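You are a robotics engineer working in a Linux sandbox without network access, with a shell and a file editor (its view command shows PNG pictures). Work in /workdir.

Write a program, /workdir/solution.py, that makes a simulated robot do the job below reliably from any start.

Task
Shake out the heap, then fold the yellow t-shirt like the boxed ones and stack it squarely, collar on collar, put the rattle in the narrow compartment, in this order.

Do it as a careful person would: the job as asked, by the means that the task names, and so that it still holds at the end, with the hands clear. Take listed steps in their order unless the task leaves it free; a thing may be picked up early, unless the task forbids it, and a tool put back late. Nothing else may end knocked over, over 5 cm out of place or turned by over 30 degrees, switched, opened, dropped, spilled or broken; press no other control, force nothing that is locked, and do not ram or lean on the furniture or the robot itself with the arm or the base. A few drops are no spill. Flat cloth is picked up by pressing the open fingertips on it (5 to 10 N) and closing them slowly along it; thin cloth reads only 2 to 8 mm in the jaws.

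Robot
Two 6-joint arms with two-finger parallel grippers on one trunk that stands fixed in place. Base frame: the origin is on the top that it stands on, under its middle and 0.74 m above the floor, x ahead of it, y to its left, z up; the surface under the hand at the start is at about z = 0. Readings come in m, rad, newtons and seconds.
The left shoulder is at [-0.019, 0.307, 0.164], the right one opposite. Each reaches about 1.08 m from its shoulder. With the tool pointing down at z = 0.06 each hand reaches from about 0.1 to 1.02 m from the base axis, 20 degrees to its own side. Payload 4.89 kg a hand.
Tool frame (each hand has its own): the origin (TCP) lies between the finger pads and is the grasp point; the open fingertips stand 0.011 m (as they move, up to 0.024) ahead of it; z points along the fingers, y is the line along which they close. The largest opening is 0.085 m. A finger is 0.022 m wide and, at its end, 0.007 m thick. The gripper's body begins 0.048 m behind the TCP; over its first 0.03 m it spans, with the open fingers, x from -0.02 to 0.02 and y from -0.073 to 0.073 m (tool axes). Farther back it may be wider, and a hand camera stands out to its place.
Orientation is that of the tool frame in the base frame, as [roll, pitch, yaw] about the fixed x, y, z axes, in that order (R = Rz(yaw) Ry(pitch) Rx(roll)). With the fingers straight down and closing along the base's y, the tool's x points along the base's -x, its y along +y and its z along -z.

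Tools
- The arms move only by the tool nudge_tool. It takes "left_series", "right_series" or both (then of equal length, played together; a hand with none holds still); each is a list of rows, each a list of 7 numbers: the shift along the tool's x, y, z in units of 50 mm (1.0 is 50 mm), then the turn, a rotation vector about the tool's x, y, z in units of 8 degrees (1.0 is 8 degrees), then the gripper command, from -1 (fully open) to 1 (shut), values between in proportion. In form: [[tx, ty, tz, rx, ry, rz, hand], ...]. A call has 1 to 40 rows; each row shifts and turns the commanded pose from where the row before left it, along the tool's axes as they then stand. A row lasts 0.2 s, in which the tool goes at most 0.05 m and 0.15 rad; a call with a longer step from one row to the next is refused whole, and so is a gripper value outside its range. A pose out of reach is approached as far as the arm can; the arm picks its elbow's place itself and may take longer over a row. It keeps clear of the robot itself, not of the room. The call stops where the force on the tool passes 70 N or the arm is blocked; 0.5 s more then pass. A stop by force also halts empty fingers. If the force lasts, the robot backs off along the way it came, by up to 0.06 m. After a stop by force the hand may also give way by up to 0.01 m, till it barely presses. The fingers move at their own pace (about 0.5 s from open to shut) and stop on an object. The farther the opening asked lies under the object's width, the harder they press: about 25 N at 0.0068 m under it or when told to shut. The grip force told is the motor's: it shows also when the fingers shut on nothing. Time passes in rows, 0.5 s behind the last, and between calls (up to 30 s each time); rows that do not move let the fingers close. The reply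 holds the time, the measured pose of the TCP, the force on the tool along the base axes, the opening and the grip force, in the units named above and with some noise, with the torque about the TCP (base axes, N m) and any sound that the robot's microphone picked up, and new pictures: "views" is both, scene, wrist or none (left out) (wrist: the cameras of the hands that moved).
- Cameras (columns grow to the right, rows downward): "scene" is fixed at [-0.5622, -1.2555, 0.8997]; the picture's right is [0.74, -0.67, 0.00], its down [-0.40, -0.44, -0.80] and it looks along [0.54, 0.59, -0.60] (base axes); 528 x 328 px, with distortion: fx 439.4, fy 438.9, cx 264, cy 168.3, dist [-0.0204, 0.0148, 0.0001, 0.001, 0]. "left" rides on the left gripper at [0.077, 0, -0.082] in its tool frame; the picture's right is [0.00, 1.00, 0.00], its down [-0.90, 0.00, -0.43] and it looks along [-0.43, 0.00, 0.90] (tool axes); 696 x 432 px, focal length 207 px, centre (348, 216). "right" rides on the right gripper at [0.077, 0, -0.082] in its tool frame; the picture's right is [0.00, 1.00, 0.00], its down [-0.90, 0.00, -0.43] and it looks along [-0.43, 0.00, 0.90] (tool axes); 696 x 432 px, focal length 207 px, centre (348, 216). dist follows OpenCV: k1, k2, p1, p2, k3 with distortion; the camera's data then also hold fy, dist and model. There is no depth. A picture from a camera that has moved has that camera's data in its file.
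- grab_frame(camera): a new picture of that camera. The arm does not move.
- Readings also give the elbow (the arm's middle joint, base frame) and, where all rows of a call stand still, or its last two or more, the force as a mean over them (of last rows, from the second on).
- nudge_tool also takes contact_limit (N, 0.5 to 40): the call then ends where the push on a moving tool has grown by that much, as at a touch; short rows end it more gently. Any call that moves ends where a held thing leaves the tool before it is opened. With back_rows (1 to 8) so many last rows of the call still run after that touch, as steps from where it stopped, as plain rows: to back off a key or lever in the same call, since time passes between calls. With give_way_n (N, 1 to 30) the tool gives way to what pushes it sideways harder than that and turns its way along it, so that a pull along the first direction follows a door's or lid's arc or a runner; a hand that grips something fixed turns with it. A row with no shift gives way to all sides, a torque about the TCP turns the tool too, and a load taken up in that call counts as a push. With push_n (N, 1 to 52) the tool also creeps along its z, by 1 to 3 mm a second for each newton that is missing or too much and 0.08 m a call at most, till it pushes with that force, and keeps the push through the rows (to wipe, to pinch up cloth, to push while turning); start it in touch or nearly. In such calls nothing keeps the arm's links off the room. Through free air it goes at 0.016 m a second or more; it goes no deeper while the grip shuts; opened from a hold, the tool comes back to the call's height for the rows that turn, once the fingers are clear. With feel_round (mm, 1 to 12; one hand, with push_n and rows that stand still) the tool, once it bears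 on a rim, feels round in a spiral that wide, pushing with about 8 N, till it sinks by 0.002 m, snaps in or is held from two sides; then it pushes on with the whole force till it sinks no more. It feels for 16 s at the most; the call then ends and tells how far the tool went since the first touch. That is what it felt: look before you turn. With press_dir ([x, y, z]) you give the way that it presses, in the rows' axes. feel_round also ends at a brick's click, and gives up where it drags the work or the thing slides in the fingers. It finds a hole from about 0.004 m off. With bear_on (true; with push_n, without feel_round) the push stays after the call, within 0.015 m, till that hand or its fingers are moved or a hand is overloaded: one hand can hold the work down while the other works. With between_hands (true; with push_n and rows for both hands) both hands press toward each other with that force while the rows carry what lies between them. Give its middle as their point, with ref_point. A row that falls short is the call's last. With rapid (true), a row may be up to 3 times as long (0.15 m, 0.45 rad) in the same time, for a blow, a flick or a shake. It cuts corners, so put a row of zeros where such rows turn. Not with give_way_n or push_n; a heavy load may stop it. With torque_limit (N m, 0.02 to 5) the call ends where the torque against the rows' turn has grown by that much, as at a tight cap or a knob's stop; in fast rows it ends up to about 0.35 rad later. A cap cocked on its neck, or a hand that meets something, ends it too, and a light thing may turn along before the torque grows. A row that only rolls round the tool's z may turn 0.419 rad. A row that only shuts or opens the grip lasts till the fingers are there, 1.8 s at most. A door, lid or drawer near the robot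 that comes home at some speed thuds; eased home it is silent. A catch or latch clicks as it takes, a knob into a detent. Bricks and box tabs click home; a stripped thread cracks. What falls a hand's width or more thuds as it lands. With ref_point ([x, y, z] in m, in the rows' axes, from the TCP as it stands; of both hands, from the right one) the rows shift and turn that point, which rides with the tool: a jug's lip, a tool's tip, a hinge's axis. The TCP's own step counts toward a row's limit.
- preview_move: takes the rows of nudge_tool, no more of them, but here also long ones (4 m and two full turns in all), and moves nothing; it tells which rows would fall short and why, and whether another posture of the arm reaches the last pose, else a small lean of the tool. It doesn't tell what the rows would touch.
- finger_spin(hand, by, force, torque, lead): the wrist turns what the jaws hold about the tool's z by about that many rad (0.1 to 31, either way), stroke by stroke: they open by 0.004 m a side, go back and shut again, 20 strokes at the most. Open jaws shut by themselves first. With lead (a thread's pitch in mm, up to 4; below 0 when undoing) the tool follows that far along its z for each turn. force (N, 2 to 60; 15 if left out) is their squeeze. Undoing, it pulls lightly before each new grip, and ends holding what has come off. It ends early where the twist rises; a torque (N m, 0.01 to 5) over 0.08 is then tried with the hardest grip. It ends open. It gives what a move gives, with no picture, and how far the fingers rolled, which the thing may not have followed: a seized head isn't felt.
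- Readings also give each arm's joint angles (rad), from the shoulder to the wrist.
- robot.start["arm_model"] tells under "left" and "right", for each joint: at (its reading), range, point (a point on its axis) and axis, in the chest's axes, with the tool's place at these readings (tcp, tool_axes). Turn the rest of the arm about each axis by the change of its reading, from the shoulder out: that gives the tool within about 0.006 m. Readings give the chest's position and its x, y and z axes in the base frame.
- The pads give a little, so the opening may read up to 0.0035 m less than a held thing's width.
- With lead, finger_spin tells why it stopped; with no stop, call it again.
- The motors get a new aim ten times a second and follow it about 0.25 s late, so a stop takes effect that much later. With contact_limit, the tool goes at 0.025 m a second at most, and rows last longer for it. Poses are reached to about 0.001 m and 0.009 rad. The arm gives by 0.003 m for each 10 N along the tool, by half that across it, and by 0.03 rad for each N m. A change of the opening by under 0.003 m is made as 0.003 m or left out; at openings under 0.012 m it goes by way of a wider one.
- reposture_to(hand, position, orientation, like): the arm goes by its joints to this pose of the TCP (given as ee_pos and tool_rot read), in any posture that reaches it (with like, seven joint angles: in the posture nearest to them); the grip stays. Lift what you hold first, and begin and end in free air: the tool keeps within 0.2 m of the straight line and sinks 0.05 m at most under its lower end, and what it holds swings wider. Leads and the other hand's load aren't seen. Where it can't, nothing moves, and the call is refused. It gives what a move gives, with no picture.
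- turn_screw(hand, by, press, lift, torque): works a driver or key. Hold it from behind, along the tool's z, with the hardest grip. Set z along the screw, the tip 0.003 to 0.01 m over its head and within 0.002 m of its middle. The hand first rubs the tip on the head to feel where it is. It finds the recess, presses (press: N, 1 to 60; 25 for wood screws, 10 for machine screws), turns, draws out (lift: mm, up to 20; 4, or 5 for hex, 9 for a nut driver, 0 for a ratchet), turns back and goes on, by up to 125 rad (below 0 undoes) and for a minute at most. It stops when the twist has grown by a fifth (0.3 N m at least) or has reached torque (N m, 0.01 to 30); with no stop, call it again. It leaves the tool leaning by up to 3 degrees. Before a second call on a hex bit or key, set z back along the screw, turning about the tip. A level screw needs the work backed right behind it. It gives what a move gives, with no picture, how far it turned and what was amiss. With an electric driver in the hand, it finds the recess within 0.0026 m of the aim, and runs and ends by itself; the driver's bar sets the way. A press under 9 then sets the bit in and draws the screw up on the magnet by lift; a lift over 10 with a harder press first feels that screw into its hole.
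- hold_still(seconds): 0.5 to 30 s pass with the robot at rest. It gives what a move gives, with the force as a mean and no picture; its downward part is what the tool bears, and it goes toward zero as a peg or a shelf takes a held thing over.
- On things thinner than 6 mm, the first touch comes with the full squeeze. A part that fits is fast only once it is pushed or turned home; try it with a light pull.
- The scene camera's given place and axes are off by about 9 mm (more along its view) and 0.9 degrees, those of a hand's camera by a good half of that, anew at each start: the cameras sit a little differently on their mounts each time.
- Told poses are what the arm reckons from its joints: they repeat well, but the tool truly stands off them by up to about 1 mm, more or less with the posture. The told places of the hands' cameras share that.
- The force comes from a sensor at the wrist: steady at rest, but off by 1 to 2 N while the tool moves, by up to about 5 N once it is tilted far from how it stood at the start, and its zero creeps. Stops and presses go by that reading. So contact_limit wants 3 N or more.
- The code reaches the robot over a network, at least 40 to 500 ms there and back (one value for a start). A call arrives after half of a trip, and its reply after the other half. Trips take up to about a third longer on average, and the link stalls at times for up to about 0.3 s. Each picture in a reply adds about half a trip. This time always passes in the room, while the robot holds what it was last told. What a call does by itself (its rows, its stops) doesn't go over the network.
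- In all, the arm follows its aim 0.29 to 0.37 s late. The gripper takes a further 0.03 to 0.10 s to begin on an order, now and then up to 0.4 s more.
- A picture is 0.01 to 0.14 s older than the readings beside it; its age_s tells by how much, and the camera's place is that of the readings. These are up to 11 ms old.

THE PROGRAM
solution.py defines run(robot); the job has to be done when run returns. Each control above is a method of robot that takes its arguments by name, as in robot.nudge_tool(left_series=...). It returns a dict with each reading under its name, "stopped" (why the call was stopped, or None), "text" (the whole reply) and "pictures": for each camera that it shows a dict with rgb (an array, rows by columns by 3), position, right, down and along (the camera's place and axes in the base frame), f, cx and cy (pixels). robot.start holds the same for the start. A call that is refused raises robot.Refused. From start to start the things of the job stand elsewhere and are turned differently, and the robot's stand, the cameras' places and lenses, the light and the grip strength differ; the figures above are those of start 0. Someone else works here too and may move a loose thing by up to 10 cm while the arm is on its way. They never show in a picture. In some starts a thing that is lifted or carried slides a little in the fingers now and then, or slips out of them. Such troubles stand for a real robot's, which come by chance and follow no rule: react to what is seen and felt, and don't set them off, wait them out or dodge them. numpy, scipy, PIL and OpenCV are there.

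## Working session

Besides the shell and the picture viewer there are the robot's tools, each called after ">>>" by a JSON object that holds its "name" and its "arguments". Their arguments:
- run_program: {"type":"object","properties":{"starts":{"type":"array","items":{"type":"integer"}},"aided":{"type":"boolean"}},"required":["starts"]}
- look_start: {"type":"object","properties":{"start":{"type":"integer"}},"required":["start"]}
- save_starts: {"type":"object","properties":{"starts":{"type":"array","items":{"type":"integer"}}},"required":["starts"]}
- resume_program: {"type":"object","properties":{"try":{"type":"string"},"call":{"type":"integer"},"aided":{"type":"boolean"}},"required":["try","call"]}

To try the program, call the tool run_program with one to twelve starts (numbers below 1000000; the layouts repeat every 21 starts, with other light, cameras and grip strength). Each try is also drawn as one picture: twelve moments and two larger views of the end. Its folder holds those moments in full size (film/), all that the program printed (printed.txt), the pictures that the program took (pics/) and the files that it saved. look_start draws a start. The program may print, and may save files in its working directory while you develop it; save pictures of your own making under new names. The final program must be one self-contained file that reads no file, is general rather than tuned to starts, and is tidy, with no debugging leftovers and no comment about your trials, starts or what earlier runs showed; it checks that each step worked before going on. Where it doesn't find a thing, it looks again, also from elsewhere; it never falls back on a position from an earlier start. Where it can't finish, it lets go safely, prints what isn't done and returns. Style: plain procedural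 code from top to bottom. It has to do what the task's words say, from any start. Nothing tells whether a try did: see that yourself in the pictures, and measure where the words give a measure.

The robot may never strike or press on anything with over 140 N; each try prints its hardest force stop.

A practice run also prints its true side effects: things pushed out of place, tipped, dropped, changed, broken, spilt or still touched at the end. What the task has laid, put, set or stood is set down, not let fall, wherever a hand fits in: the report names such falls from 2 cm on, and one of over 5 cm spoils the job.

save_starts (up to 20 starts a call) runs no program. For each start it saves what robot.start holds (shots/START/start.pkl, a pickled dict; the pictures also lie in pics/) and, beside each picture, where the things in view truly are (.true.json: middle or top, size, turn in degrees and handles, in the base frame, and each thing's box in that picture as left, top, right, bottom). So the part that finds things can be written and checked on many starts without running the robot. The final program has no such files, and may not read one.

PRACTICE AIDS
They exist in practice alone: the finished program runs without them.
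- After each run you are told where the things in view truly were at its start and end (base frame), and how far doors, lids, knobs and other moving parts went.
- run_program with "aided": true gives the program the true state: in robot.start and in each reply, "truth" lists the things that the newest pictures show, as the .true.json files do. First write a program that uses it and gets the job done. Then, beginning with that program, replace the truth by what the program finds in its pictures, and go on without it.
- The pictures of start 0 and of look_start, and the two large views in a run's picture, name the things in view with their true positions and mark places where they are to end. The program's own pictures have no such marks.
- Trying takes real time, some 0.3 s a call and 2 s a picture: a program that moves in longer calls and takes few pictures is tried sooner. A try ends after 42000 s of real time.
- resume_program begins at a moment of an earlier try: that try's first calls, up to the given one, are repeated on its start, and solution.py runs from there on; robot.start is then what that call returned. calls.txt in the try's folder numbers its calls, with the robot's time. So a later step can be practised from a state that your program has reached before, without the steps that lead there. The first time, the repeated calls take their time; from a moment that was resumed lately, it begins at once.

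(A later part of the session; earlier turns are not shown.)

```bash
cd /workdir && cat src/c_do.py; cat dev/hooks.py; cat dev/show.py
```

```text
# ---------------------------------------------------------------- looking for things

OVER_MIDDLE = {hand: at((0.43, MIDDLE + 0.14 * SIDE[hand]), 0.29, -90 * SIDE[hand], (0, 0), WIDE) for hand in HANDS}
OVER_SIDES = {"left": at((0.43, 0.27), 0.29, 0, (0, 0), WIDE), "right": at((0.46, -0.62), 0.29, 0, (0, 0), WIDE)}


def look_at(place, height=0.22):
    """A picture from right over a place, by the hand on its side."""
    hand = "left" if place[1] > MIDDLE + 0.12 else "right"
    for yaw in (0, -90 * SIDE[hand]):
        pose = at(np.minimum(place + 0.02 * along(yaw), (S["wall"] - 0.12, 0.36)), height, yaw, -6 * along(yaw), WIDE)
        if route({hand: pose}):
            return look_from({hand: pose})
    return []


def see_cloth(pictures=None, z=0.005):
    """Looks for the yellow cloth, from more and more places till all of it is in view."""
    pictures = pictures or look_from(OVER_MIDDLE)
    cloth = find_cloth(pictures, z)
    if cloth is None:
        pictures += look_from(OVER_SIDES) + look_from(OVER_MIDDLE)
        cloth = find_cloth(pictures, z)
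    if cloth is None:
        raise Trouble("the yellow shirt is not in sight")
    if not cloth["whole"]:
        cloth = find_cloth(pictures + look_at(cloth["inside"].mean(0), 0.29), z) or cloth
    return cloth


def see_pile():
    place = np.array([0.22, -0.74])
    for _ in range(3):
        pictures = []
        for shift in (-0.06, 0.06):
            pictures += look_from({"right": at(place + (0.09, shift), 0.25, 0, (-20, 0), WIDE)})
        pile = find_pile(pictures)
        if pile is None:
            place = place + (0.08, 0.08)
            continue
        return pile
    raise Trouble("the boxed shirts are not in sight")


# ---------------------------------------------------------------- pinching cloth

PRESS = -0.003      # where the fingertips are sent to press on cloth


def yaws_for(hand, closing, swing=0.0):
    """The yaws that close along a heading, first the one that turns the camera away from the other hand."""
    best = -45 * SIDE[hand] - swing
    first = best + wrap(closing - 90 - best, 180)
    return [first, first - 180 * np.sign(first - best or 1)]


def first_clear(plans):
    """Of several plans, each with "spots" to go down on and a "path" to follow from there, one that is clear."""
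    best = None
    for plan in plans:
        hover = {hand: spot + at(z=0.025, xy=0, yaw=0, lean=0, grip=0, pace=0) for hand, spot in plan["spots"].items()}
        down = {hand: [np.r_[spot[:7], 0.013]] for hand, spot in plan["spots"].items()}
        found = route(hover, chain(down, plan["path"]))
        if found and (best is None or found[1] > best["room"]):
            best = {**plan, "way": chain(found[0], down), "room": found[1]}
        if best and best["room"] > 0.012:
            break
    if best is None:
        raise Trouble("no clear way to take hold of the cloth")
    return best


def press(plan):
    """Brings the open fingertips down on the plan's spots, till they press gently."""
    move(plan["way"])
    for _ in range(3):
        push = {hand: S["force"][hand][2] for hand in plan["spots"]}
        wrong = {hand: [at(z=S["pose"][hand][2] + (force - 8) * 0.0004)] for hand, force in push.items()
                 if not 2.5 < force < 17}
        if not wrong:
            return
        move(wrong)


def closing(plan):
    """The rows that close the pressing fingers along the cloth; "drift" moves a hand on meanwhile."""
    path = {}
    for hand in plan["spots"]:
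        pose, drift = S["pose"][hand], np.asarray(plan.get("drift", {}).get(hand, (0.0, 0.0)))
        path[hand] = [at(pose[:2] + drift * i / 4, pose[2] + 0.0006 * i, pose[3] + 0.7 * (i % 2), grip=pose[6] * (1 - i / 4))
                      for i in range(1, 5)] + [at(z=pose[2] + 0.006)]
    return path


def holding(hands):
    return all(S["width"][hand] > 0.0012 for hand in hands)


def letting_go(z):
    return [at(z=z + 0.003, grip=0.02), at(z=z + 0.006, grip=0.04), at(z=z + 0.015, grip=0.045)]


def shaking(hands, z):
    return {hand: [at(z=height, pace=0.14) for height in (z + 0.11, z + 0.11, z, z) * 2] for hand in hands}


def set_down():
    """Lowers whatever the hands still hold onto the middle of the table, lets go, and rises."""
    for hand in HANDS:
        S["pose"][hand] = measured_pose(hand)
    shut = [hand for hand in HANDS if S["pose"][hand][6] < 0.01]
    if holding(shut) and shut or any(holding([hand]) for hand in shut):
        centre = np.mean([S["pose"][hand][:2] for hand in shut], axis=0)
        goal = np.array([0.52 if centre[0] < 0.42 else 0.33, np.clip(centre[1], -0.25, 0.05)])
        for shift in (goal - centre, (goal - centre) / 2, np.zeros(2)):
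            path = {hand: [at(S["pose"][hand][:2] + shift, 0.02, lean=(0, 0))] + letting_go(0.02) for hand in shut}
            if clearance(path) > 0.002:
                move(path)
                break
    move({hand: [at(grip=max(S["pose"][hand][6], 0.04)), at(z=max(S["pose"][hand][2], 0.12))] for hand in HANDS})


# ---------------------------------------------------------------- shaking out

def shake_by_one_end(cloth):
    """Lifts the cloth by a loose end, shakes it, and draws it out along the table."""
    def plans():
        ends = loose_ends(cloth)
        for end in sorted(ends[:3], key=lambda end: np.linalg.norm(end - (0.35, MIDDLE))) + ends[3:]:
            place, inward = tip_of(cloth, end)
            for hand in HANDS[::-1] if place[1] < 0.15 else HANDS:
                side = SIDE[hand]
                for yaw in yaws_for(hand, inward + 90):
                    hang = at((0.35, MIDDLE + 0.25 * side), 0.46, 0)
                    lift = [at(z=0.03), at(((place[0] + 0.35) / 2, place[1] - 0.08 * side), 0.28), hang]
                    lay = [at((0.325, MIDDLE - 0.19 * side), 0.44, DRAG_YAW), at((0.42, MIDDLE + 0.18 * side), 0.03),
                           at((0.42, MIDDLE + 0.24 * side), 0.008), *letting_go(0.008), at(z=0.13)]
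                    yield {"spots": {hand: at(place, PRESS, yaw, (0, 0), 0.045)}, "hand": hand, "lift": lift, "lay": lay,
                           "path": chain({hand: lift}, shaking([hand], 0.46), {hand: lay})}

    plan = first_clear(plans())
    hand = plan["hand"]
    press(plan)
    move(chain(closing(plan), {hand: plan["lift"]}))
    if not holding([hand]):
        raise Trouble("the pinch came up empty")
    move(shaking([hand], 0.46), rapid=True)
    move({hand: plan["lay"]})


DRAG_YAW = 0


def side_by_side(x, apart, z, yaws, lean=0.0, pace=0.047):
    return {hand: [at((x, MIDDLE + SIDE[hand] * apart / 2), z, yaws[hand], (lean, 0), pace=pace)] for hand in HANDS}


def laying(way, apart, hang, yaws, lean):
    """Lays what hangs from both hands on the table, moving away from the robot (way 1) or toward it (-1)."""
    far = min(S["wall"] - 0.085, 0.645)
    first, last = (0.21, far) if way > 0 else (far + 0.0006 * lean, 0.245 if apart < 0.33 else 0.30)
    return chain(side_by_side(first, apart, hang, yaws, lean), side_by_side(last - 0.05 * way, apart, 0.03, yaws),
                 side_by_side(last, apart, 0.007, yaws, pace=0.028),
                 {hand: letting_go(0.007) + [at(z=0.13)] for hand in HANDS})


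def shake_by_two(grips, hang, longest, way_for):
    """Lifts the cloth by two grips (place, closing heading, opening), draws it taut, shakes it and lays it down."""
    def plans():
        for left, right in sorted((grips, grips[::-1]), key=lambda pair: pair[1][0][1] - pair[0][0][1]):
            grip, line = {"left": left, "right": right}, left[0] - right[0]
            swing, middle = wrap(90 - heading(line)), (left[0] + right[0]) / 2
            if abs(swing) > 115:
                continue
            way = way_for(swing)
            drift = {hand: -SIDE[hand] * along(grip[hand][1]) * (along(grip[hand][1]) @ unit(line)) * grip[hand][2] / 2
                     for hand in HANDS}
            apart = min(np.linalg.norm(line + drift["left"] - drift["right"]), longest - 0.02)
            options = {hand: yaws_for(hand, grip[hand][1], swing) for hand in HANDS}
            for pick in ((0, 0), (0, 1), (1, 0)):
                yaw = {hand: options[hand][k] for hand, k in zip(HANDS, pick)}
                held = {hand: yaw[hand] + swing for hand in HANDS}
                halfway = {hand: [at(z=0.025), at((middle + (0.31, MIDDLE)) / 2 + SIDE[hand] * apart / 2 * along(90 - swing / 2),
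                                                  0.6 * hang, yaw[hand] + swing / 2)] for hand in HANDS}
                lift = chain(halfway, side_by_side(0.31, apart, hang + 0.01, held))
                for lean in (-22, -32) if way > 0 else (0, 25, 40, 52):
                    yield {"spots": {hand: at(grip[hand][0], PRESS, yaw[hand], (0, 0), grip[hand][2]) for hand in HANDS},
                           "drift": drift, "lift": lift, "held": held, "way_to_lay": way, "lean": lean,
                           "path": chain(lift, shaking(HANDS, hang + 0.01), laying(way, longest - 0.06, hang, held, lean))}

    plan = first_clear(plans())
    press(plan)
    move(chain(closing(plan), plan["lift"]))
    if not holding(HANDS):
        raise Trouble("a pinch came up empty")
    move(side_by_side(0.31, longest, hang + 0.01, plan["held"], pace=0.005), contact_limit=3.0)
    apart = np.linalg.norm(S["pose"]["left"][:2] - S["pose"]["right"][:2]) - 0.012
    move(chain(side_by_side(0.31, apart, hang + 0.01, plan["held"]), shaking(HANDS, hang + 0.01)), rapid=True)
    move(laying(plan["way_to_lay"], apart, hang, plan["held"], plan["lean"]))


def shake_by_far_ends(cloth):
    grips = [(place, inward + 90, 0.045) for place, inward in (tip_of(cloth, end) for end in far_ends(cloth))]
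    shake_by_two(grips, 0.31, 0.54, lambda swing: -1)


SHOULDER = (0.125, 0, 0.04)


def shake_by_shoulders(cloth, shirt):
    """Leaves the shirt on its front: the side that faces the way the hands go ends up underneath."""
    v, skew, opening = SHOULDER
    rim, grips = in_shirt(shirt, cloth["outline"]), []
    for side in (-1, 1):
        beside = rim[np.abs(rim[:, 1] - side * v) < 0.004, 0]
        top = beside.min() if len(beside) else 0.045
        place = on_shirt(shirt, top + (0.02 if skew < 45 else 0.003 + opening / 2), side * v)
        grips.append((place, heading(shirt["axis"]) + 90 - side * skew, opening))
    face = 1 if shirt["front_up"] else -1
    shake_by_two(grips, 0.39, 2 * v + 0.04, lambda swing: face * np.sign(along(heading(shirt["axis"]) + swing)[0]))


# ---------------------------------------------------------------- folding

def fold_over(grips, inward, landing):
    """Pinches an edge at two grips (point on the edge, opening, distance from the crease) and turns it over."""
    def plans():
        for tilt in FOLD_TILTS:
            for left, right in sorted((grips, grips[::-1]), key=lambda pair: pair[1][0][1] - pair[0][0][1]):
                grip, line = {"left": left, "right": right}, left[0] - right[0]
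                splay = unit(across(inward) * (across(inward) @ line)) * max(0, 0.20 - np.linalg.norm(line)) * 110
                spots, path, drift = {}, {}, {}
                for hand in HANDS:
                    edge, opening, depth = grip[hand]
                    lean, radius = -SIDE[hand] * splay, depth - 0.004 - opening
                    crease = edge + inward * depth
                    spots[hand] = (edge + inward * (0.004 + opening / 2), lean, opening)
                    drift[hand] = inward * opening / 2
                    path[hand] = [at(crease - inward * radius * np.cos(angle), 0.008 + 0.7 * radius * np.sin(angle)
                                     + (landing - 0.008) * angle / np.pi, lean=lean - inward * tilt * angle / np.pi, pace=0.035)
                                  for angle in np.linspace(0, np.pi, 7)[1:]]
                    end = crease + inward * radius
                    path[hand] += [at(z=landing + 0.004, grip=0.016), at(end + inward * 0.012, landing + 0.010, grip=0.03),
                                   at(end + inward * 0.035, landing + 0.03), at(z=0.13)]
                options = {hand: yaws_for(hand, heading(inward), wrap(90 - heading(line)) / 2) for hand in HANDS}
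                for pick in ((0, 0), (0, 1), (1, 0)):
                    yield {"spots": {hand: at(spots[hand][0], PRESS, options[hand][k], *spots[hand][1:])
                                     for hand, k in zip(HANDS, pick)}, "drift": drift, "path": path}

    plan = first_clear(plans())
    press(plan)
    move(chain(closing(plan), {hand: plan["path"][hand][:2] for hand in HANDS}))
    if not holding(HANDS):
        raise Trouble("a pinch came up empty")
    move({hand: plan["path"][hand][2:] for hand in HANDS})


FOLD_TILTS = (30, 15, 0)


def follow_shirt(cloth, shirt):
    """The shirt's place, found again on those stretches of the pattern that the folds have left."""
    points, normals, _, weights = pattern()
    tree = cKDTree(np.c_[cloth["outline"], 0.012 * cloth["normals"]])
    return settle_pattern(cloth, tree, shirt, points, normals, weights)[0]


def fold_side(cloth, shirt, side, crease):
    rim = in_shirt(shirt, cloth["outline"]) * (1, side)
    sleeve = rim[np.abs(rim[:, 0] - 0.125) < 0.02]
    hem = rim[np.abs(rim[:, 0] - (rim[:, 0].max() - 0.03)) < 0.008]
    grips = []
    for (u, v), opening in ((sleeve[sleeve[:, 1].argmax()], 0.04), (hem[hem[:, 1].argmax()], 0.03)):
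        v = v - (0.006 if opening > 0.035 else 0)
        grips.append((on_shirt(shirt, u, side * v), opening, v - crease))
    fold_over(grips, -side * across(shirt["axis"]), 0.016)


def fold_hem(cloth, shirt, crease):
    rim, grips = in_shirt(shirt, cloth["outline"]), []
    for side in (-1, 1):
        u = rim[np.abs(rim[:, 1] - side * 0.064) < 0.005, 0].max()
        grips.append((on_shirt(shirt, u, side * 0.064), 0.04, u - crease))
    fold_over(grips, -shirt["axis"], 0.028)


# ---------------------------------------------------------------- stacking

PICK = (0, 0.05)


def stack(pack, pile):
    """Takes the folded shirt by the middle of its fold and lays it, turned over, on the pile."""
    tilt, opening = PICK
    inward, back = -pack["axis"], pile["axis"]
    fold = on_shirt(pack, pack["length"], 0.0)
    lower = fold - inward * 0.004
    slant = np.radians(tilt)
    spot = lower + inward * np.cos(slant) * opening / 2
    goal = on_shirt(pile, (pile["length"] + pack["length"]) / 2 - 0.012, 0.0)
    hang = pack["length"] + 0.015

    def plans():
        for yaw in yaws_for("right", heading(inward)):
            swing = wrap(heading(back) - heading(inward) + 90) - 90
            for end_yaw in (yaw + swing, yaw + swing + 360):
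                for lean, aside in ((35, 0), (35, 12), (30, 22), (20, 30)):
                    axes = leaning(-across(back) * aside) @ tool_frame(at(0, 0, end_yaw, -back * lean))[1]
                    lift = [at(z=0.03), at(fold + inward * 0.08, hang, lean=(0, 0))]
                    carry = [at((0.42, -0.40), pile["top"] + hang + 0.02, (yaw + end_yaw) / 2, pace=0.04),
                             at(goal - back * (hang + 0.005), yaw=end_yaw, pace=0.04), at(), at()]
                    lay = [at(goal - back * 0.04, pile["top"] + 0.035, *attitude(axes, end_yaw), pace=0.03),
                           at(goal, pile["top"] + 0.014, pace=0.02)]
                    leave = [at(z=pile["top"] + 0.018, grip=0.016), at(goal + back * 0.008, pile["top"] + 0.022, grip=0.03),
                             at(goal + back * 0.04, pile["top"] + 0.04, pace=0.02), at(z=0.16)]
                    yield {"spots": {"right": at(spot, PRESS + np.sin(slant) * (opening / 2 + 0.007), yaw, inward * tilt, opening)},
                           "lift": lift, "carry": carry, "lay": lay, "leave": leave, "path": {"right": lift + carry + lay + leave}}

    plan = first_clear(plans())
    press(plan)
    pose = S["pose"]["right"]
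    shut = [at(pose[:2] + inward * (0.008 * i / 4 if tilt else 0) - inward * np.cos(slant) * opening / 2 * i / 4 * (1 if tilt else 0),
               pose[2] + 0.0006 * i - np.sin(slant) * opening / 2 * i / 4, pose[3] + 0.7 * (i % 2), grip=opening * (1 - i / 4)) for i in range(1, 5)]
    move({"right": shut + [at(z=0.01)] + plan["lift"]})
    if not holding(["right"]):
        raise Trouble("the pinch came up empty")
    move({"right": plan["carry"]})
    move({"right": plan["lay"] + plan["leave"]})


# ---------------------------------------------------------------- development hooks
import time, pickle, traceback
np.set_printoptions(precision=3, suppress=True, linewidth=200)
D = {"n": 0}
def print(*a):
    with open("log.txt", "a") as f: f.write(" ".join(str(x) for x in a) + "\n")
def spy(robot):
    for name in ("nudge_tool", "grab_frame"):
        pass
class Spy:
    def __init__(s, robot):
        s.r = robot; s.Refused = robot.Refused; s.start = dict(robot.start); D["truth"] = s.start.get("truth"); D["t"] = s.start.get("t", 0); D["call"] = 0
        if "arm_model" not in s.start:
            o = pickle.load(open("/workdir/shots/0/start.pkl", "rb")); s.start["arm_model"] = o["arm_model"]; s.start.setdefault("chest position", o["chest position"])
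    def nudge_tool(s, **kw):
        t0 = time.time(); r = s.r.nudge_tool(**kw); D["call"] += 1
        hs = [h for h in HANDS if h + "_series" in kw]
        print("%3d move %2d rows t=%.1f dt=%.1f real %.0f" % (D["call"], len(kw[hs[0] + "_series"]), r["t"], r["t"] - D["t"], time.time() - t0),
              *["%s %s w=%.4f F=%s" % (h[0], np.array(r[h + "_ee_pos"]), r[h + "_width"], r[h + "_force"]) for h in hs], (r["stopped"] or "")[:110])
        if "sound" in r["text"] or "heard" in r["text"]: print("      ", [l for l in r["text"].split("\n") if "sound" in l or "heard" in l])
        D["t"] = r["t"]
        return r
    def grab_frame(s, **kw):
        r = s.r.grab_frame(**kw); D["call"] += 1
        if r.get("truth"): D["truth"] = r["truth"]
        return r
    def __getattr__(s, k): return getattr(s.r, k)
def tee():
    for t in D.get("truth") or []:
        if t["name"].startswith("yellow"): return {k: v for k, v in t.items() if k not in ("name", "box")}
def save(name, **kw):
    D["n"] += 1
    pickle.dump({**kw, "truth": D.get("truth"), "wall": S["wall"], "call": D["call"], "pose": dict(S["pose"])}, open("p%03d_%s.pkl" % (D["n"], name), "wb"))
def slim(pictures): return [{**p, "free": p["free"].astype(np.float16)} for p in pictures]
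_find_cloth, _find_pile, _first_clear = find_cloth, find_pile, first_clear
def find_cloth(pictures, z=0.005):
    c = _find_cloth(pictures, z); save("cloth", pictures=slim(pictures), z=z)
    print("  p%03d cloth" % D["n"], None if c is None else "size %.4f whole %s print %d" % (c["size"], c["whole"], len(c["print"])), tee())
    return c
def find_pile(pictures):
    c = _find_pile(pictures); save("pile", pictures=slim(pictures)); print("  p%03d pile" % D["n"], c, [t for t in D.get("truth") or [] if "narrow" in t["name"]]); return c
def first_clear(plans):
    t0 = time.process_time(); p = _first_clear(plans); print("  plan room %.3f cpu %.1f" % (p["room"], time.process_time() - t0), {h: v[:7] for h, v in p["spots"].items()}, p.get("lean", ""), p.get("way_to_lay", "")); return p
def shows(sh): return "score %.2f front %s " % (sh["score"], sh["front_up"]) + " ".join("%s %.1f/%.1f" % (k[:3], *sh["shows"][k]) for k in ("collar", "shoulder", "sleeve", "cuff", "side", "hem"))
def peek(*cams):
    for c in cams: save(c, pic=S["robot"].grab_frame(camera=c)["pictures"][c])
    print("  peek p%03d" % D["n"], tee())
def start_no():
    return [0.573, 0.552, 0.553, 0.579, 0.559, 0.52, 0.483, 0.504, 0.572, 0.548, 0.56, 0.545].index(round(tee()["centre"][0], 3))
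# show.py out cols scale files... : views from above with outline, pattern and truth
exec(open('/workdir/dev/off.py').read())
out,cols,sc=sys.argv[1],int(sys.argv[2]),float(sys.argv[3]); ims=[]
for f in sys.argv[4:]:
    d=pickle.load(open(f,'rb')); S['wall']=d['wall']
    if 'pic' in d: im=d['pic']['rgb'].copy(); label(im,f[5:]); ims.append(im); continue
    P=d['pictures']; z=d.get('z',0.045); c=find_cloth(P,z) if 'z' in d else None
    area=(0.14,-0.36,0.74,0.30)
    if c is None or c['inside'][:,1].mean()<-0.45 or c['size']<0.05 and os.environ.get('Z'):
        m=c['inside'].mean(0) if c is not None else np.array([0.22,-0.72]); area=(m[0]-0.2,m[1]-0.22,m[0]+0.2,m[1]+0.22)
    im=rgb_top(P,area,z); t=''
    if c is not None and not os.environ.get('RAW'):
        sh=read_shirt(c); t='%.2f %s a=%.3f'%(sh['score'],'F' if sh['front_up'] else '',c['size'])
        if sh['score']>0.8: dots(im,area,on_shirt(sh,*pattern()[0].T)[::2],(0,0,255))
        dots(im,area,c['outline'][::2],(255,0,0))
    for th in d.get('truth') or []:
        if th['name'].startswith('yellow'):
            for q,col in zip(th['own_corners']+[th['neck']],[(0,0,255),(0,160,255),(255,0,0),(255,0,255),(0,200,0)]): dots(im,area,q[:2],col,3)
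    if im.shape[0]<300: im=cv2.resize(im,None,fx=1.5,fy=1.5,interpolation=cv2.INTER_CUBIC)
    label(im,f[5:-4]+' '+t); ims.append(im)
sheet(out,ims,cols,sc)
```

```bash
cd /workdir && python dev/show.py v/a.png 4 1 runs/008_start[012]/p00[4579]_cloth.pkl; python dev/show.py v/b.png 4 1 runs/008_start[345]/p00[4579]_cloth.pkl; for i in 0 1 2 3 4 5; do echo == $i; grep -E "plan|score|cloth" runs/008_start$i/log.txt | cut -c1-260; done
```

```text
== 0
  p002 cloth size 0.0313 whole True print 0 {'centre': [0.573, -0.659, 0.028], 'corners': [[0.473, -0.593, 0.013], [0.571, -0.771, 0.011], [0.695, -0.693, 0.007], [0.565, -0.56, 0.038]], 'top_z': 0.073, 'own_corners': [[0.508, -0.649, 0.002], [0.547, -0.732, 0
  p003 cloth size 0.0297 whole True print 0 {'centre': [0.573, -0.659, 0.028], 'corners': [[0.473, -0.593, 0.013], [0.571, -0.771, 0.011], [0.695, -0.693, 0.007], [0.565, -0.56, 0.038]], 'top_z': 0.073, 'own_corners': [[0.508, -0.649, 0.002], [0.547, -0.732, 0
  plan room 0.035 cpu 0.0 {'right': array([  0.496,  -0.596,  -0.003, -39.747,   0.   ,   0.   ,   0.045])}  
  p004 cloth size 0.0558 whole True print 0 {'centre': [0.389, -0.089, 0.012], 'corners': [[0.256, -0.023, 0.019], [0.425, -0.299, 0.026], [0.512, -0.188, 0.016], [0.316, 0.108, 0.005]], 'top_z': 0.038, 'own_corners': [[0.414, -0.021, 0.024], [0.296, 0.07, 0.0
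  plan room 0.022 cpu 0.0 {'left': array([  0.318,   0.086,  -0.003, -73.077,   0.   ,   0.   ,   0.045]), 'right': array([ 0.44 , -0.278, -0.003, 86.569,  0.   ,  0.   ,  0.045])} 0 -1
  p005 cloth size 0.0887 whole True print 0 {'centre': [0.382, -0.076, 0.007], 'corners': [[0.286, -0.261, 0.015], [0.511, -0.289, 0.002], [0.584, 0.03, 0.008], [0.292, 0.187, 0.011]], 'top_z': 0.036, 'own_corners': [[0.511, -0.289, 0.002], [0.584, 0.03, 0.008
   score 0.63 front False col 0.0/0.0 sho 0.0/0.0 sle 0.0/0.1 cuf 0.0/0.7 sid 0.7/0.8 hem 1.0/1.0
  plan room 0.027 cpu 0.0 {'left': array([  0.308,   0.163,  -0.003, -68.144,   0.   ,   0.   ,   0.045]), 'right': array([  0.502,  -0.266,  -0.003, 118.275,   0.   ,   0.   ,   0.045])} 0 -1
  p007 cloth size 0.0656 whole True print 50 {'centre': [0.374, -0.052, 0.009], 'corners': [[0.275, 0.088, 0.018], [0.307, -0.325, 0.007], [0.572, -0.102, 0.006], [0.326, 0.185, 0.007]], 'top_z': 0.036, 'own_corners': [[0.307, -0.325, 0.007], [0.482, -0.078, 0
   score 0.70 front True col 0.6/0.3 sho 0.0/1.0 sle 0.0/1.0 cuf 0.0/1.0 sid 0.0/0.1 hem 0.0/0.0
  plan room 0.026 cpu 0.0 {'left': array([   0.323,    0.159,   -0.003, -109.255,    0.   ,    0.   ,    0.045]), 'right': array([ 0.312, -0.3  , -0.003, 66.849,  0.   ,  0.   ,  0.045])} 0 -1
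  p009 cloth size 0.0854 whole True print 0 {'centre': [0.39, -0.028, 0.006], 'corners': [[0.293, 0.229, 0.022], [0.304, -0.302, 0.009], [0.588, -0.137, 0.003], [0.446, 0.153, 0.002]], 'top_z': 0.026, 'own_corners': [[0.304, -0.302, 0.009], [0.492, -0.062, 0.0
   score 1.25 front False col 1.0/1.0 sho 1.0/1.0 sle 0.4/0.8 cuf 0.0/0.8 sid 0.0/0.8 hem 0.0/0.0
== 1
  p002 cloth size 0.0310 whole True print 0 {'centre': [0.552, -0.71, 0.028], 'corners': [[0.485, -0.61, 0.013], [0.507, -0.813, 0.011], [0.651, -0.788, 0.007], [0.583, -0.615, 0.038]], 'top_z': 0.073, 'own_corners': [[0.496, -0.676, 0.002], [0.5, -0.767, 0.00
  p003 cloth size 0.0300 whole True print 0 {'centre': [0.552, -0.71, 0.028], 'corners': [[0.485, -0.61, 0.013], [0.507, -0.813, 0.011], [0.651, -0.788, 0.007], [0.583, -0.615, 0.038]], 'top_z': 0.073, 'own_corners': [[0.496, -0.676, 0.002], [0.5, -0.767, 0.00
  plan room 0.016 cpu 0.5 {'right': array([ 0.496, -0.767, -0.003, 34.208,  0.   ,  0.   ,  0.045])}  
  p004 cloth size 0.0454 whole True print 447 {'centre': [0.428, -0.116, 0.019], 'corners': [[0.318, 0.021, 0.012], [0.424, -0.304, 0.035], [0.485, -0.293, 0.015], [0.469, 0.06, 0.015]], 'top_z': 0.058, 'own_corners': [[0.402, -0.222, 0.008], [0.425, -0.285, 0
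  plan room 0.014 cpu 0.0 {'left': array([  0.397,   0.044,  -0.003, -80.244,   0.   ,   0.   ,   0.045]), 'right': array([  0.463,  -0.293,  -0.003, 104.529,   0.   ,   0.   ,   0.045])} 0 -1
  p005 cloth size 0.0643 whole True print 22 {'centre': [0.366, -0.044, 0.008], 'corners': [[0.285, -0.267, 0.015], [0.425, -0.239, 0.002], [0.438, 0.123, 0.01], [0.3, 0.177, 0.015]], 'top_z': 0.034, 'own_corners': [[0.425, -0.239, 0.002], [0.341, -0.234, 0.01
   score 0.70 front False col 0.7/0.8 sho 0.0/0.2 sle 0.0/1.0 cuf 0.0/0.8 sid 0.0/0.2 hem 0.0/0.2
  plan room 0.018 cpu 0.0 {'left': array([  0.306,   0.153,  -0.003, -51.648,   0.   ,   0.   ,   0.045]), 'right': array([ 0.309, -0.248, -0.003, 63.406,  0.   ,  0.   ,  0.045])} 0 -1
  p007 cloth size 0.0656 whole True print 10 {'centre': [0.378, -0.035, 0.008], 'corners': [[0.292, 0.181, 0.016], [0.281, -0.26, 0.017], [0.433, -0.235, 0.002], [0.491, 0.115, 0.005]], 'top_z': 0.043, 'own_corners': [[0.433, -0.235, 0.002], [0.346, -0.239, 0.
   score 0.56 front False col 1.0/0.6 sho 0.0/1.0 sle 0.0/0.2 cuf 0.0/0.0 sid 0.0/0.1 hem 0.2/0.0
  plan room 0.022 cpu 0.0 {'left': array([  0.312,   0.151,  -0.003, -44.726,   0.   ,   0.   ,   0.045]), 'right': array([ 0.298, -0.24 , -0.003, 49.908,  0.   ,  0.   ,  0.045])} 0 -1
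  p009 cloth size 0.0667 whole True print 9 {'centre': [0.38, -0.025, 0.008], 'corners': [[0.281, 0.179, 0.021], [0.274, -0.248, 0.011], [0.441, -0.225, 0.002], [0.481, 0.135, 0.004]], 'top_z': 0.038, 'own_corners': [[0.441, -0.225, 0.002], [0.347, -0.244, 0.0
   score 0.64 front False col 0.8/0.9 sho 0.0/0.1 sle 0.0/0.5 cuf 0.0/0.4 sid 0.0/0.7 hem 0.0/0.1
== 2
  p002 cloth size 0.0305 whole True print 0 {'centre': [0.553, -0.654, 0.028], 'corners': [[0.462, -0.575, 0.013], [0.537, -0.765, 0.011], [0.67, -0.703, 0.007], [0.558, -0.554, 0.038]], 'top_z': 0.073, 'own_corners': [[0.49, -0.635, 0.002], [0.519, -0.723, 0.
  p003 cloth size 0.0297 whole True print 0 {'centre': [0.553, -0.654, 0.028], 'corners': [[0.462, -0.575, 0.013], [0.537, -0.765, 0.011], [0.67, -0.703, 0.007], [0.558, -0.554, 0.038]], 'top_z': 0.073, 'own_corners': [[0.49, -0.635, 0.002], [0.519, -0.723, 0.
  plan room 0.035 cpu 0.0 {'right': array([  0.484,  -0.579,  -0.003, 131.606,   0.   ,   0.   ,   0.045])}  
  p004 cloth size 0.0558 whole True print 0 {'centre': [0.368, -0.078, 0.013], 'corners': [[0.319, 0.109, 0.005], [0.375, -0.278, 0.012], [0.435, -0.28, 0.016], [0.388, 0.143, 0.005]], 'top_z': 0.044, 'own_corners': [[0.355, -0.079, 0.001], [0.388, 0.143, 0.00
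  plan room 0.022 cpu 0.0 {'left': array([   0.379,    0.119,   -0.003, -104.542,    0.   ,    0.   ,    0.045]), 'right': array([  0.413,  -0.266,  -0.003, 119.263,   0.   ,   0.   ,   0.045])} 0 -1
  p005 cloth size 0.0865 whole True print 0 {'centre': [0.394, -0.073, 0.006], 'corners': [[0.3, 0.18, 0.005], [0.305, -0.269, 0.031], [0.491, -0.235, 0.002], [0.575, 0.075, 0.006]], 'top_z': 0.042, 'own_corners': [[0.479, -0.054, 0.016], [0.3, 0.18, 0.005], [
   score 1.25 front False col 1.0/1.0 sho 1.0/0.9 sle 1.0/0.0 cuf 1.0/0.0 sid 0.8/0.0 hem 0.0/0.0
  plan room 0.026 cpu 0.1 {'left': array([  0.542,  -0.072,  -0.003, -37.178,   0.   ,   0.   ,   0.04 ]), 'right': array([  0.407,  -0.246,  -0.003, -37.178,   0.   ,   0.   ,   0.04 ])} -22 1.0
  p007 cloth size 0.1229 whole True print 0 {'centre': [0.484, -0.048, 0.005], 'corners': [[0.249, 0.106, 0.005], [0.269, -0.192, 0.003], [0.602, -0.254, 0.016], [0.635, 0.093, 0.005]], 'top_z': 0.028, 'own_corners': [[0.27, -0.181, 0.005], [0.249, 0.102, 0.01
   score 1.17 front False col 1.0/1.0 sho 0.9/0.7 sle 0.0/0.7 cuf 0.0/0.0 sid 0.7/0.5 hem 1.0/0.7
  plan room 0.035 cpu 1.1 {'left': array([ 0.613,  0.085, -0.003, 46.902,  0.   ,  0.   ,  0.04 ]), 'right': array([  0.619,  -0.164,  -0.003, -43.098,   0.   ,   0.   ,   0.04 ])} -22 1.0
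  p009 cloth size 0.1260 whole True print 0 {'centre': [0.505, -0.043, 0.004], 'corners': [[0.275, 0.117, 0.013], [0.289, -0.197, 0.003], [0.619, -0.261, 0.008], [0.662, 0.102, 0.003]], 'top_z': 0.024, 'own_corners': [[0.289, -0.197, 0.003], [0.275, 0.117, 0.0
   score 1.31 front False col 1.0/0.9 sho 1.0/1.0 sle 0.1/0.6 cuf 0.0/0.1 sid 0.9/1.0 hem 0.4/0.6
== 3
  p002 cloth size 0.0272 whole False print 0 {'centre': [0.579, -0.75, 0.028], 'corners': [[0.466, -0.709, 0.013], [0.603, -0.86, 0.011], [0.705, -0.755, 0.007], [0.548, -0.656, 0.038]], 'top_z': 0.073, 'own_corners': [[0.513, -0.755, 0.002], [0.571, -0.827, 0
  p003 cloth size 0.0289 whole True print 0 {'centre': [0.579, -0.75, 0.028], 'corners': [[0.466, -0.709, 0.013], [0.603, -0.86, 0.011], [0.705, -0.755, 0.007], [0.548, -0.656, 0.038]], 'top_z': 0.073, 'own_corners': [[0.513, -0.755, 0.002], [0.571, -0.827, 0.
  plan room 0.035 cpu 0.0 {'right': array([  0.49 ,  -0.707,  -0.003, -24.476,   0.   ,   0.   ,   0.045])}  
  p004 cloth size 0.0496 whole True print 0 {'centre': [0.371, -0.071, 0.015], 'corners': [[0.256, 0.051, 0.009], [0.383, -0.269, 0.009], [0.434, -0.286, 0.022], [0.36, 0.149, 0.008]], 'top_z': 0.039, 'own_corners': [[0.346, -0.086, 0.002], [0.36, 0.149, 0.008
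  plan room 0.022 cpu 0.0 {'left': array([  0.356,   0.123,  -0.003, -93.855,   0.   ,   0.   ,   0.045]), 'right': array([  0.418,  -0.264,  -0.003, 119.896,   0.   ,   0.   ,   0.045])} 0 -1
  p005 cloth size 0.0357 whole True print 0 {'centre': [0.456, -0.227, 0.019], 'corners': [[0.293, -0.26, 0.037], [0.553, -0.33, 0.009], [0.584, -0.233, 0.01], [0.339, -0.195, 0.017]], 'top_z': 0.06, 'own_corners': [[0.54, -0.281, 0.016], [0.482, -0.196, 0.001
   score 0.56 front False col 0.1/0.8 sho 0.0/1.0 sle 0.0/0.9 cuf 0.0/0.4 sid 0.0/0.0 hem 0.0/0.0
  plan room 0.027 cpu 0.4 {'left': array([ 0.303, -0.239, -0.003,  8.716,  0.   ,  0.   ,  0.045]), 'right': array([ 0.57 , -0.246, -0.003,  2.915,  0.   ,  0.   ,  0.045])} 0 -1
  p007 cloth size 0.1009 whole True print 814 {'centre': [0.366, -0.036, 0.008], 'corners': [[0.207, 0.109, 0.02], [0.241, -0.212, 0.011], [0.591, -0.097, 0.009], [0.512, 0.118, 0.002]], 'top_z': 0.037, 'own_corners': [[0.341, -0.135, 0.002], [0.374, -0.217, 0
   score 0.79 front True col 1.0/1.0 sho 0.8/0.8 sle 0.4/0.0 cuf 0.0/0.2 sid 0.2/0.0 hem 0.0/0.0
    if shirt["score"] < 0.85: shake_by_far_ends(cloth); continue
    plan = first_clear(plans())
    t0 = time.process_time(); p = _first_clear(plans); print("  plan room %.3f cpu %.1f" % (p["room"], time.process_time() - t0), {h: v[:7] for h, v in p["spots"].items()}, p.get("lean", ""), p.get("way_to_lay", "")); return p
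    raise Trouble("no clear way to take hold of the cloth")
<run_path>.Trouble: no clear way to take hold of the cloth
== 4
  p002 cloth size 0.0306 whole True print 0 {'centre': [0.559, -0.668, 0.028], 'corners': [[0.482, -0.577, 0.013], [0.526, -0.775, 0.011], [0.666, -0.735, 0.007], [0.58, -0.571, 0.038]], 'top_z': 0.073, 'own_corners': [[0.5, -0.64, 0.002], [0.513, -0.731, 0.00
  p003 cloth size 0.0294 whole True print 0 {'centre': [0.559, -0.668, 0.028], 'corners': [[0.482, -0.577, 0.013], [0.526, -0.775, 0.011], [0.666, -0.735, 0.007], [0.58, -0.571, 0.038]], 'top_z': 0.073, 'own_corners': [[0.5, -0.64, 0.002], [0.513, -0.731, 0.00
  plan room 0.035 cpu 0.0 {'right': array([  0.504,  -0.586,  -0.003, 124.048,   0.   ,   0.   ,   0.045])}  
  p004 cloth size 0.0510 whole True print 0 {'centre': [0.384, -0.095, 0.014], 'corners': [[0.25, -0.036, 0.009], [0.427, -0.293, 0.028], [0.504, -0.191, 0.017], [0.313, 0.096, 0.011]], 'top_z': 0.055, 'own_corners': [[0.423, -0.039, 0.024], [0.282, 0.049, 0.0
  plan room 0.022 cpu 0.0 {'left': array([  0.31 ,   0.074,  -0.003, -74.88 ,   0.   ,   0.   ,   0.045]), 'right': array([ 0.438, -0.271, -0.003, 90.804,  0.   ,  0.   ,  0.045])} 0 -1
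  p005 cloth size 0.0490 whole True print 0 {'centre': [0.342, -0.046, 0.013], 'corners': [[0.294, 0.172, 0.017], [0.275, -0.264, 0.017], [0.405, -0.213, 0.011], [0.419, 0.075, 0.013]], 'top_z': 0.049, 'own_corners': [[0.446, -0.046, 0.012], [0.318, 0.138, 0.0
   score 0.88 front False col 0.8/0.7 sho 0.5/1.0 sle 0.9/0.3 cuf 0.1/0.3 sid 0.0/0.0 hem 0.0/0.0
  plan room 0.028 cpu 0.0 {'left': array([  0.394,   0.071,  -0.003, -84.122,   0.   ,   0.   ,   0.035]), 'right': array([ 0.395, -0.18 , -0.003, 95.878,  0.   ,  0.   ,  0.035])} -22 1.0
  p007 cloth size 0.0872 whole True print 0 {'centre': [0.548, -0.015, 0.01], 'corners': [[0.325, -0.008, 0.013], [0.547, -0.257, 0.002], [0.683, 0.018, 0.002], [0.544, 0.177, 0.008]], 'top_z': 0.043, 'own_corners': [[0.325, -0.008, 0.013], [0.554, 0.146, 0.00
   score 0.80 front False col 0.9/0.5 sho 0.9/0.9 sle 0.5/0.5 cuf 0.0/0.2 sid 0.1/0.0 hem 0.0/0.0
  plan room 0.022 cpu 0.0 {'left': array([  0.545,   0.155,  -0.003, -89.57 ,   0.   ,   0.   ,   0.045]), 'right': array([ 0.557, -0.235, -0.003, 76.654,  0.   ,  0.   ,  0.045])} 0 -1
  p009 cloth size 0.0565 whole True print 0 {'centre': [0.347, 0.0, 0.011], 'corners': [[0.293, 0.216, 0.006], [0.3, -0.275, 0.012], [0.312, -0.273, 0.012], [0.416, 0.142, 0.012]], 'top_z': 0.034, 'own_corners': [[0.46, 0.019, 0.005], [0.308, 0.177, 0.002], [0
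   score 0.57 front False col 0.8/0.6 sho 0.8/0.8 sle 0.0/0.0 cuf 0.0/0.0 sid 0.5/0.0 hem 0.0/0.0
== 5
  p002 cloth size 0.0292 whole True print 0 {'centre': [0.52, -0.647, 0.028], 'corners': [[0.425, -0.574, 0.013], [0.51, -0.759, 0.011], [0.639, -0.69, 0.007], [0.519, -0.548, 0.038]], 'top_z': 0.073, 'own_corners': [[0.456, -0.633, 0.002], [0.489, -0.718, 0.0
  p003 cloth size 0.0289 whole True print 0 {'centre': [0.52, -0.647, 0.028], 'corners': [[0.425, -0.574, 0.013], [0.51, -0.759, 0.011], [0.639, -0.69, 0.007], [0.519, -0.548, 0.038]], 'top_z': 0.073, 'own_corners': [[0.456, -0.633, 0.002], [0.489, -0.718, 0.0
  plan room 0.035 cpu 0.0 {'right': array([  0.447,  -0.576,  -0.003, -44.661,   0.   ,   0.   ,   0.045])}  
  p004 cloth size 0.0576 whole True print 85 {'centre': [0.353, -0.066, 0.014], 'corners': [[0.275, 0.103, 0.011], [0.399, -0.273, 0.014], [0.429, -0.287, 0.016], [0.382, 0.152, 0.012]], 'top_z': 0.049, 'own_corners': [[0.313, -0.051, 0.009], [0.382, 0.147, 0.
  plan room 0.022 cpu 0.0 {'left': array([   0.374,    0.125,   -0.003, -109.115,    0.   ,    0.   ,    0.045]), 'right': array([  0.415,  -0.263,  -0.003, 113.756,   0.   ,   0.   ,   0.045])} 0 -1
  p005 cloth size 0.0854 whole True print 0 {'centre': [0.385, -0.061, 0.007], 'corners': [[0.29, -0.267, 0.008], [0.472, -0.231, 0.002], [0.569, 0.07, 0.005], [0.301, 0.2, 0.021]], 'top_z': 0.038, 'own_corners': [[0.478, -0.041, 0.013], [0.308, 0.199, 0.012],
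   score 1.15 front False col 0.9/1.0 sho 1.0/0.6 sle 1.0/0.0 cuf 1.0/0.0 sid 0.7/0.0 hem 0.0/0.0
  plan room 0.026 cpu 0.0 {'left': array([  0.532,  -0.077,  -0.003, -40.351,   0.   ,   0.   ,   0.04 ]), 'right': array([  0.38 ,  -0.236,  -0.003, -40.351,   0.   ,   0.   ,   0.04 ])} -22 1.0
  p007 cloth size 0.1221 whole True print 0 {'centre': [0.485, -0.041, 0.006], 'corners': [[0.252, 0.107, 0.015], [0.279, -0.203, 0.002], [0.662, -0.142, 0.018], [0.604, 0.126, 0.007]], 'top_z': 0.035, 'own_corners': [[0.28, -0.199, 0.012], [0.252, 0.107, 0.01
   score 1.03 front False col 1.0/0.8 sho 0.9/0.8 sle 0.1/0.0 cuf 0.0/0.0 sid 0.7/0.9 hem 0.9/0.1
  plan room 0.030 cpu 0.1 {'left': array([ 0.513,  0.13 , -0.003,  2.434,  0.   ,  0.   ,  0.04 ]), 'right': array([ 0.576, -0.207, -0.003,  2.434,  0.   ,  0.   ,  0.04 ])} -22 1.0
  p009 cloth size 0.0977 whole True print 0 {'centre': [0.53, -0.016, 0.01], 'corners': [[0.313, -0.139, 0.007], [0.622, -0.231, 0.011], [0.678, 0.124, 0.015], [0.374, 0.18, 0.005]], 'top_z': 0.044, 'own_corners': [[0.313, -0.139, 0.007], [0.374, 0.18, 0.005],
   score 0.62 front False col 0.0/0.0 sho 0.0/0.0 sle 0.0/0.0 cuf 0.2/0.2 sid 0.9/0.9 hem 1.0/1.0
```

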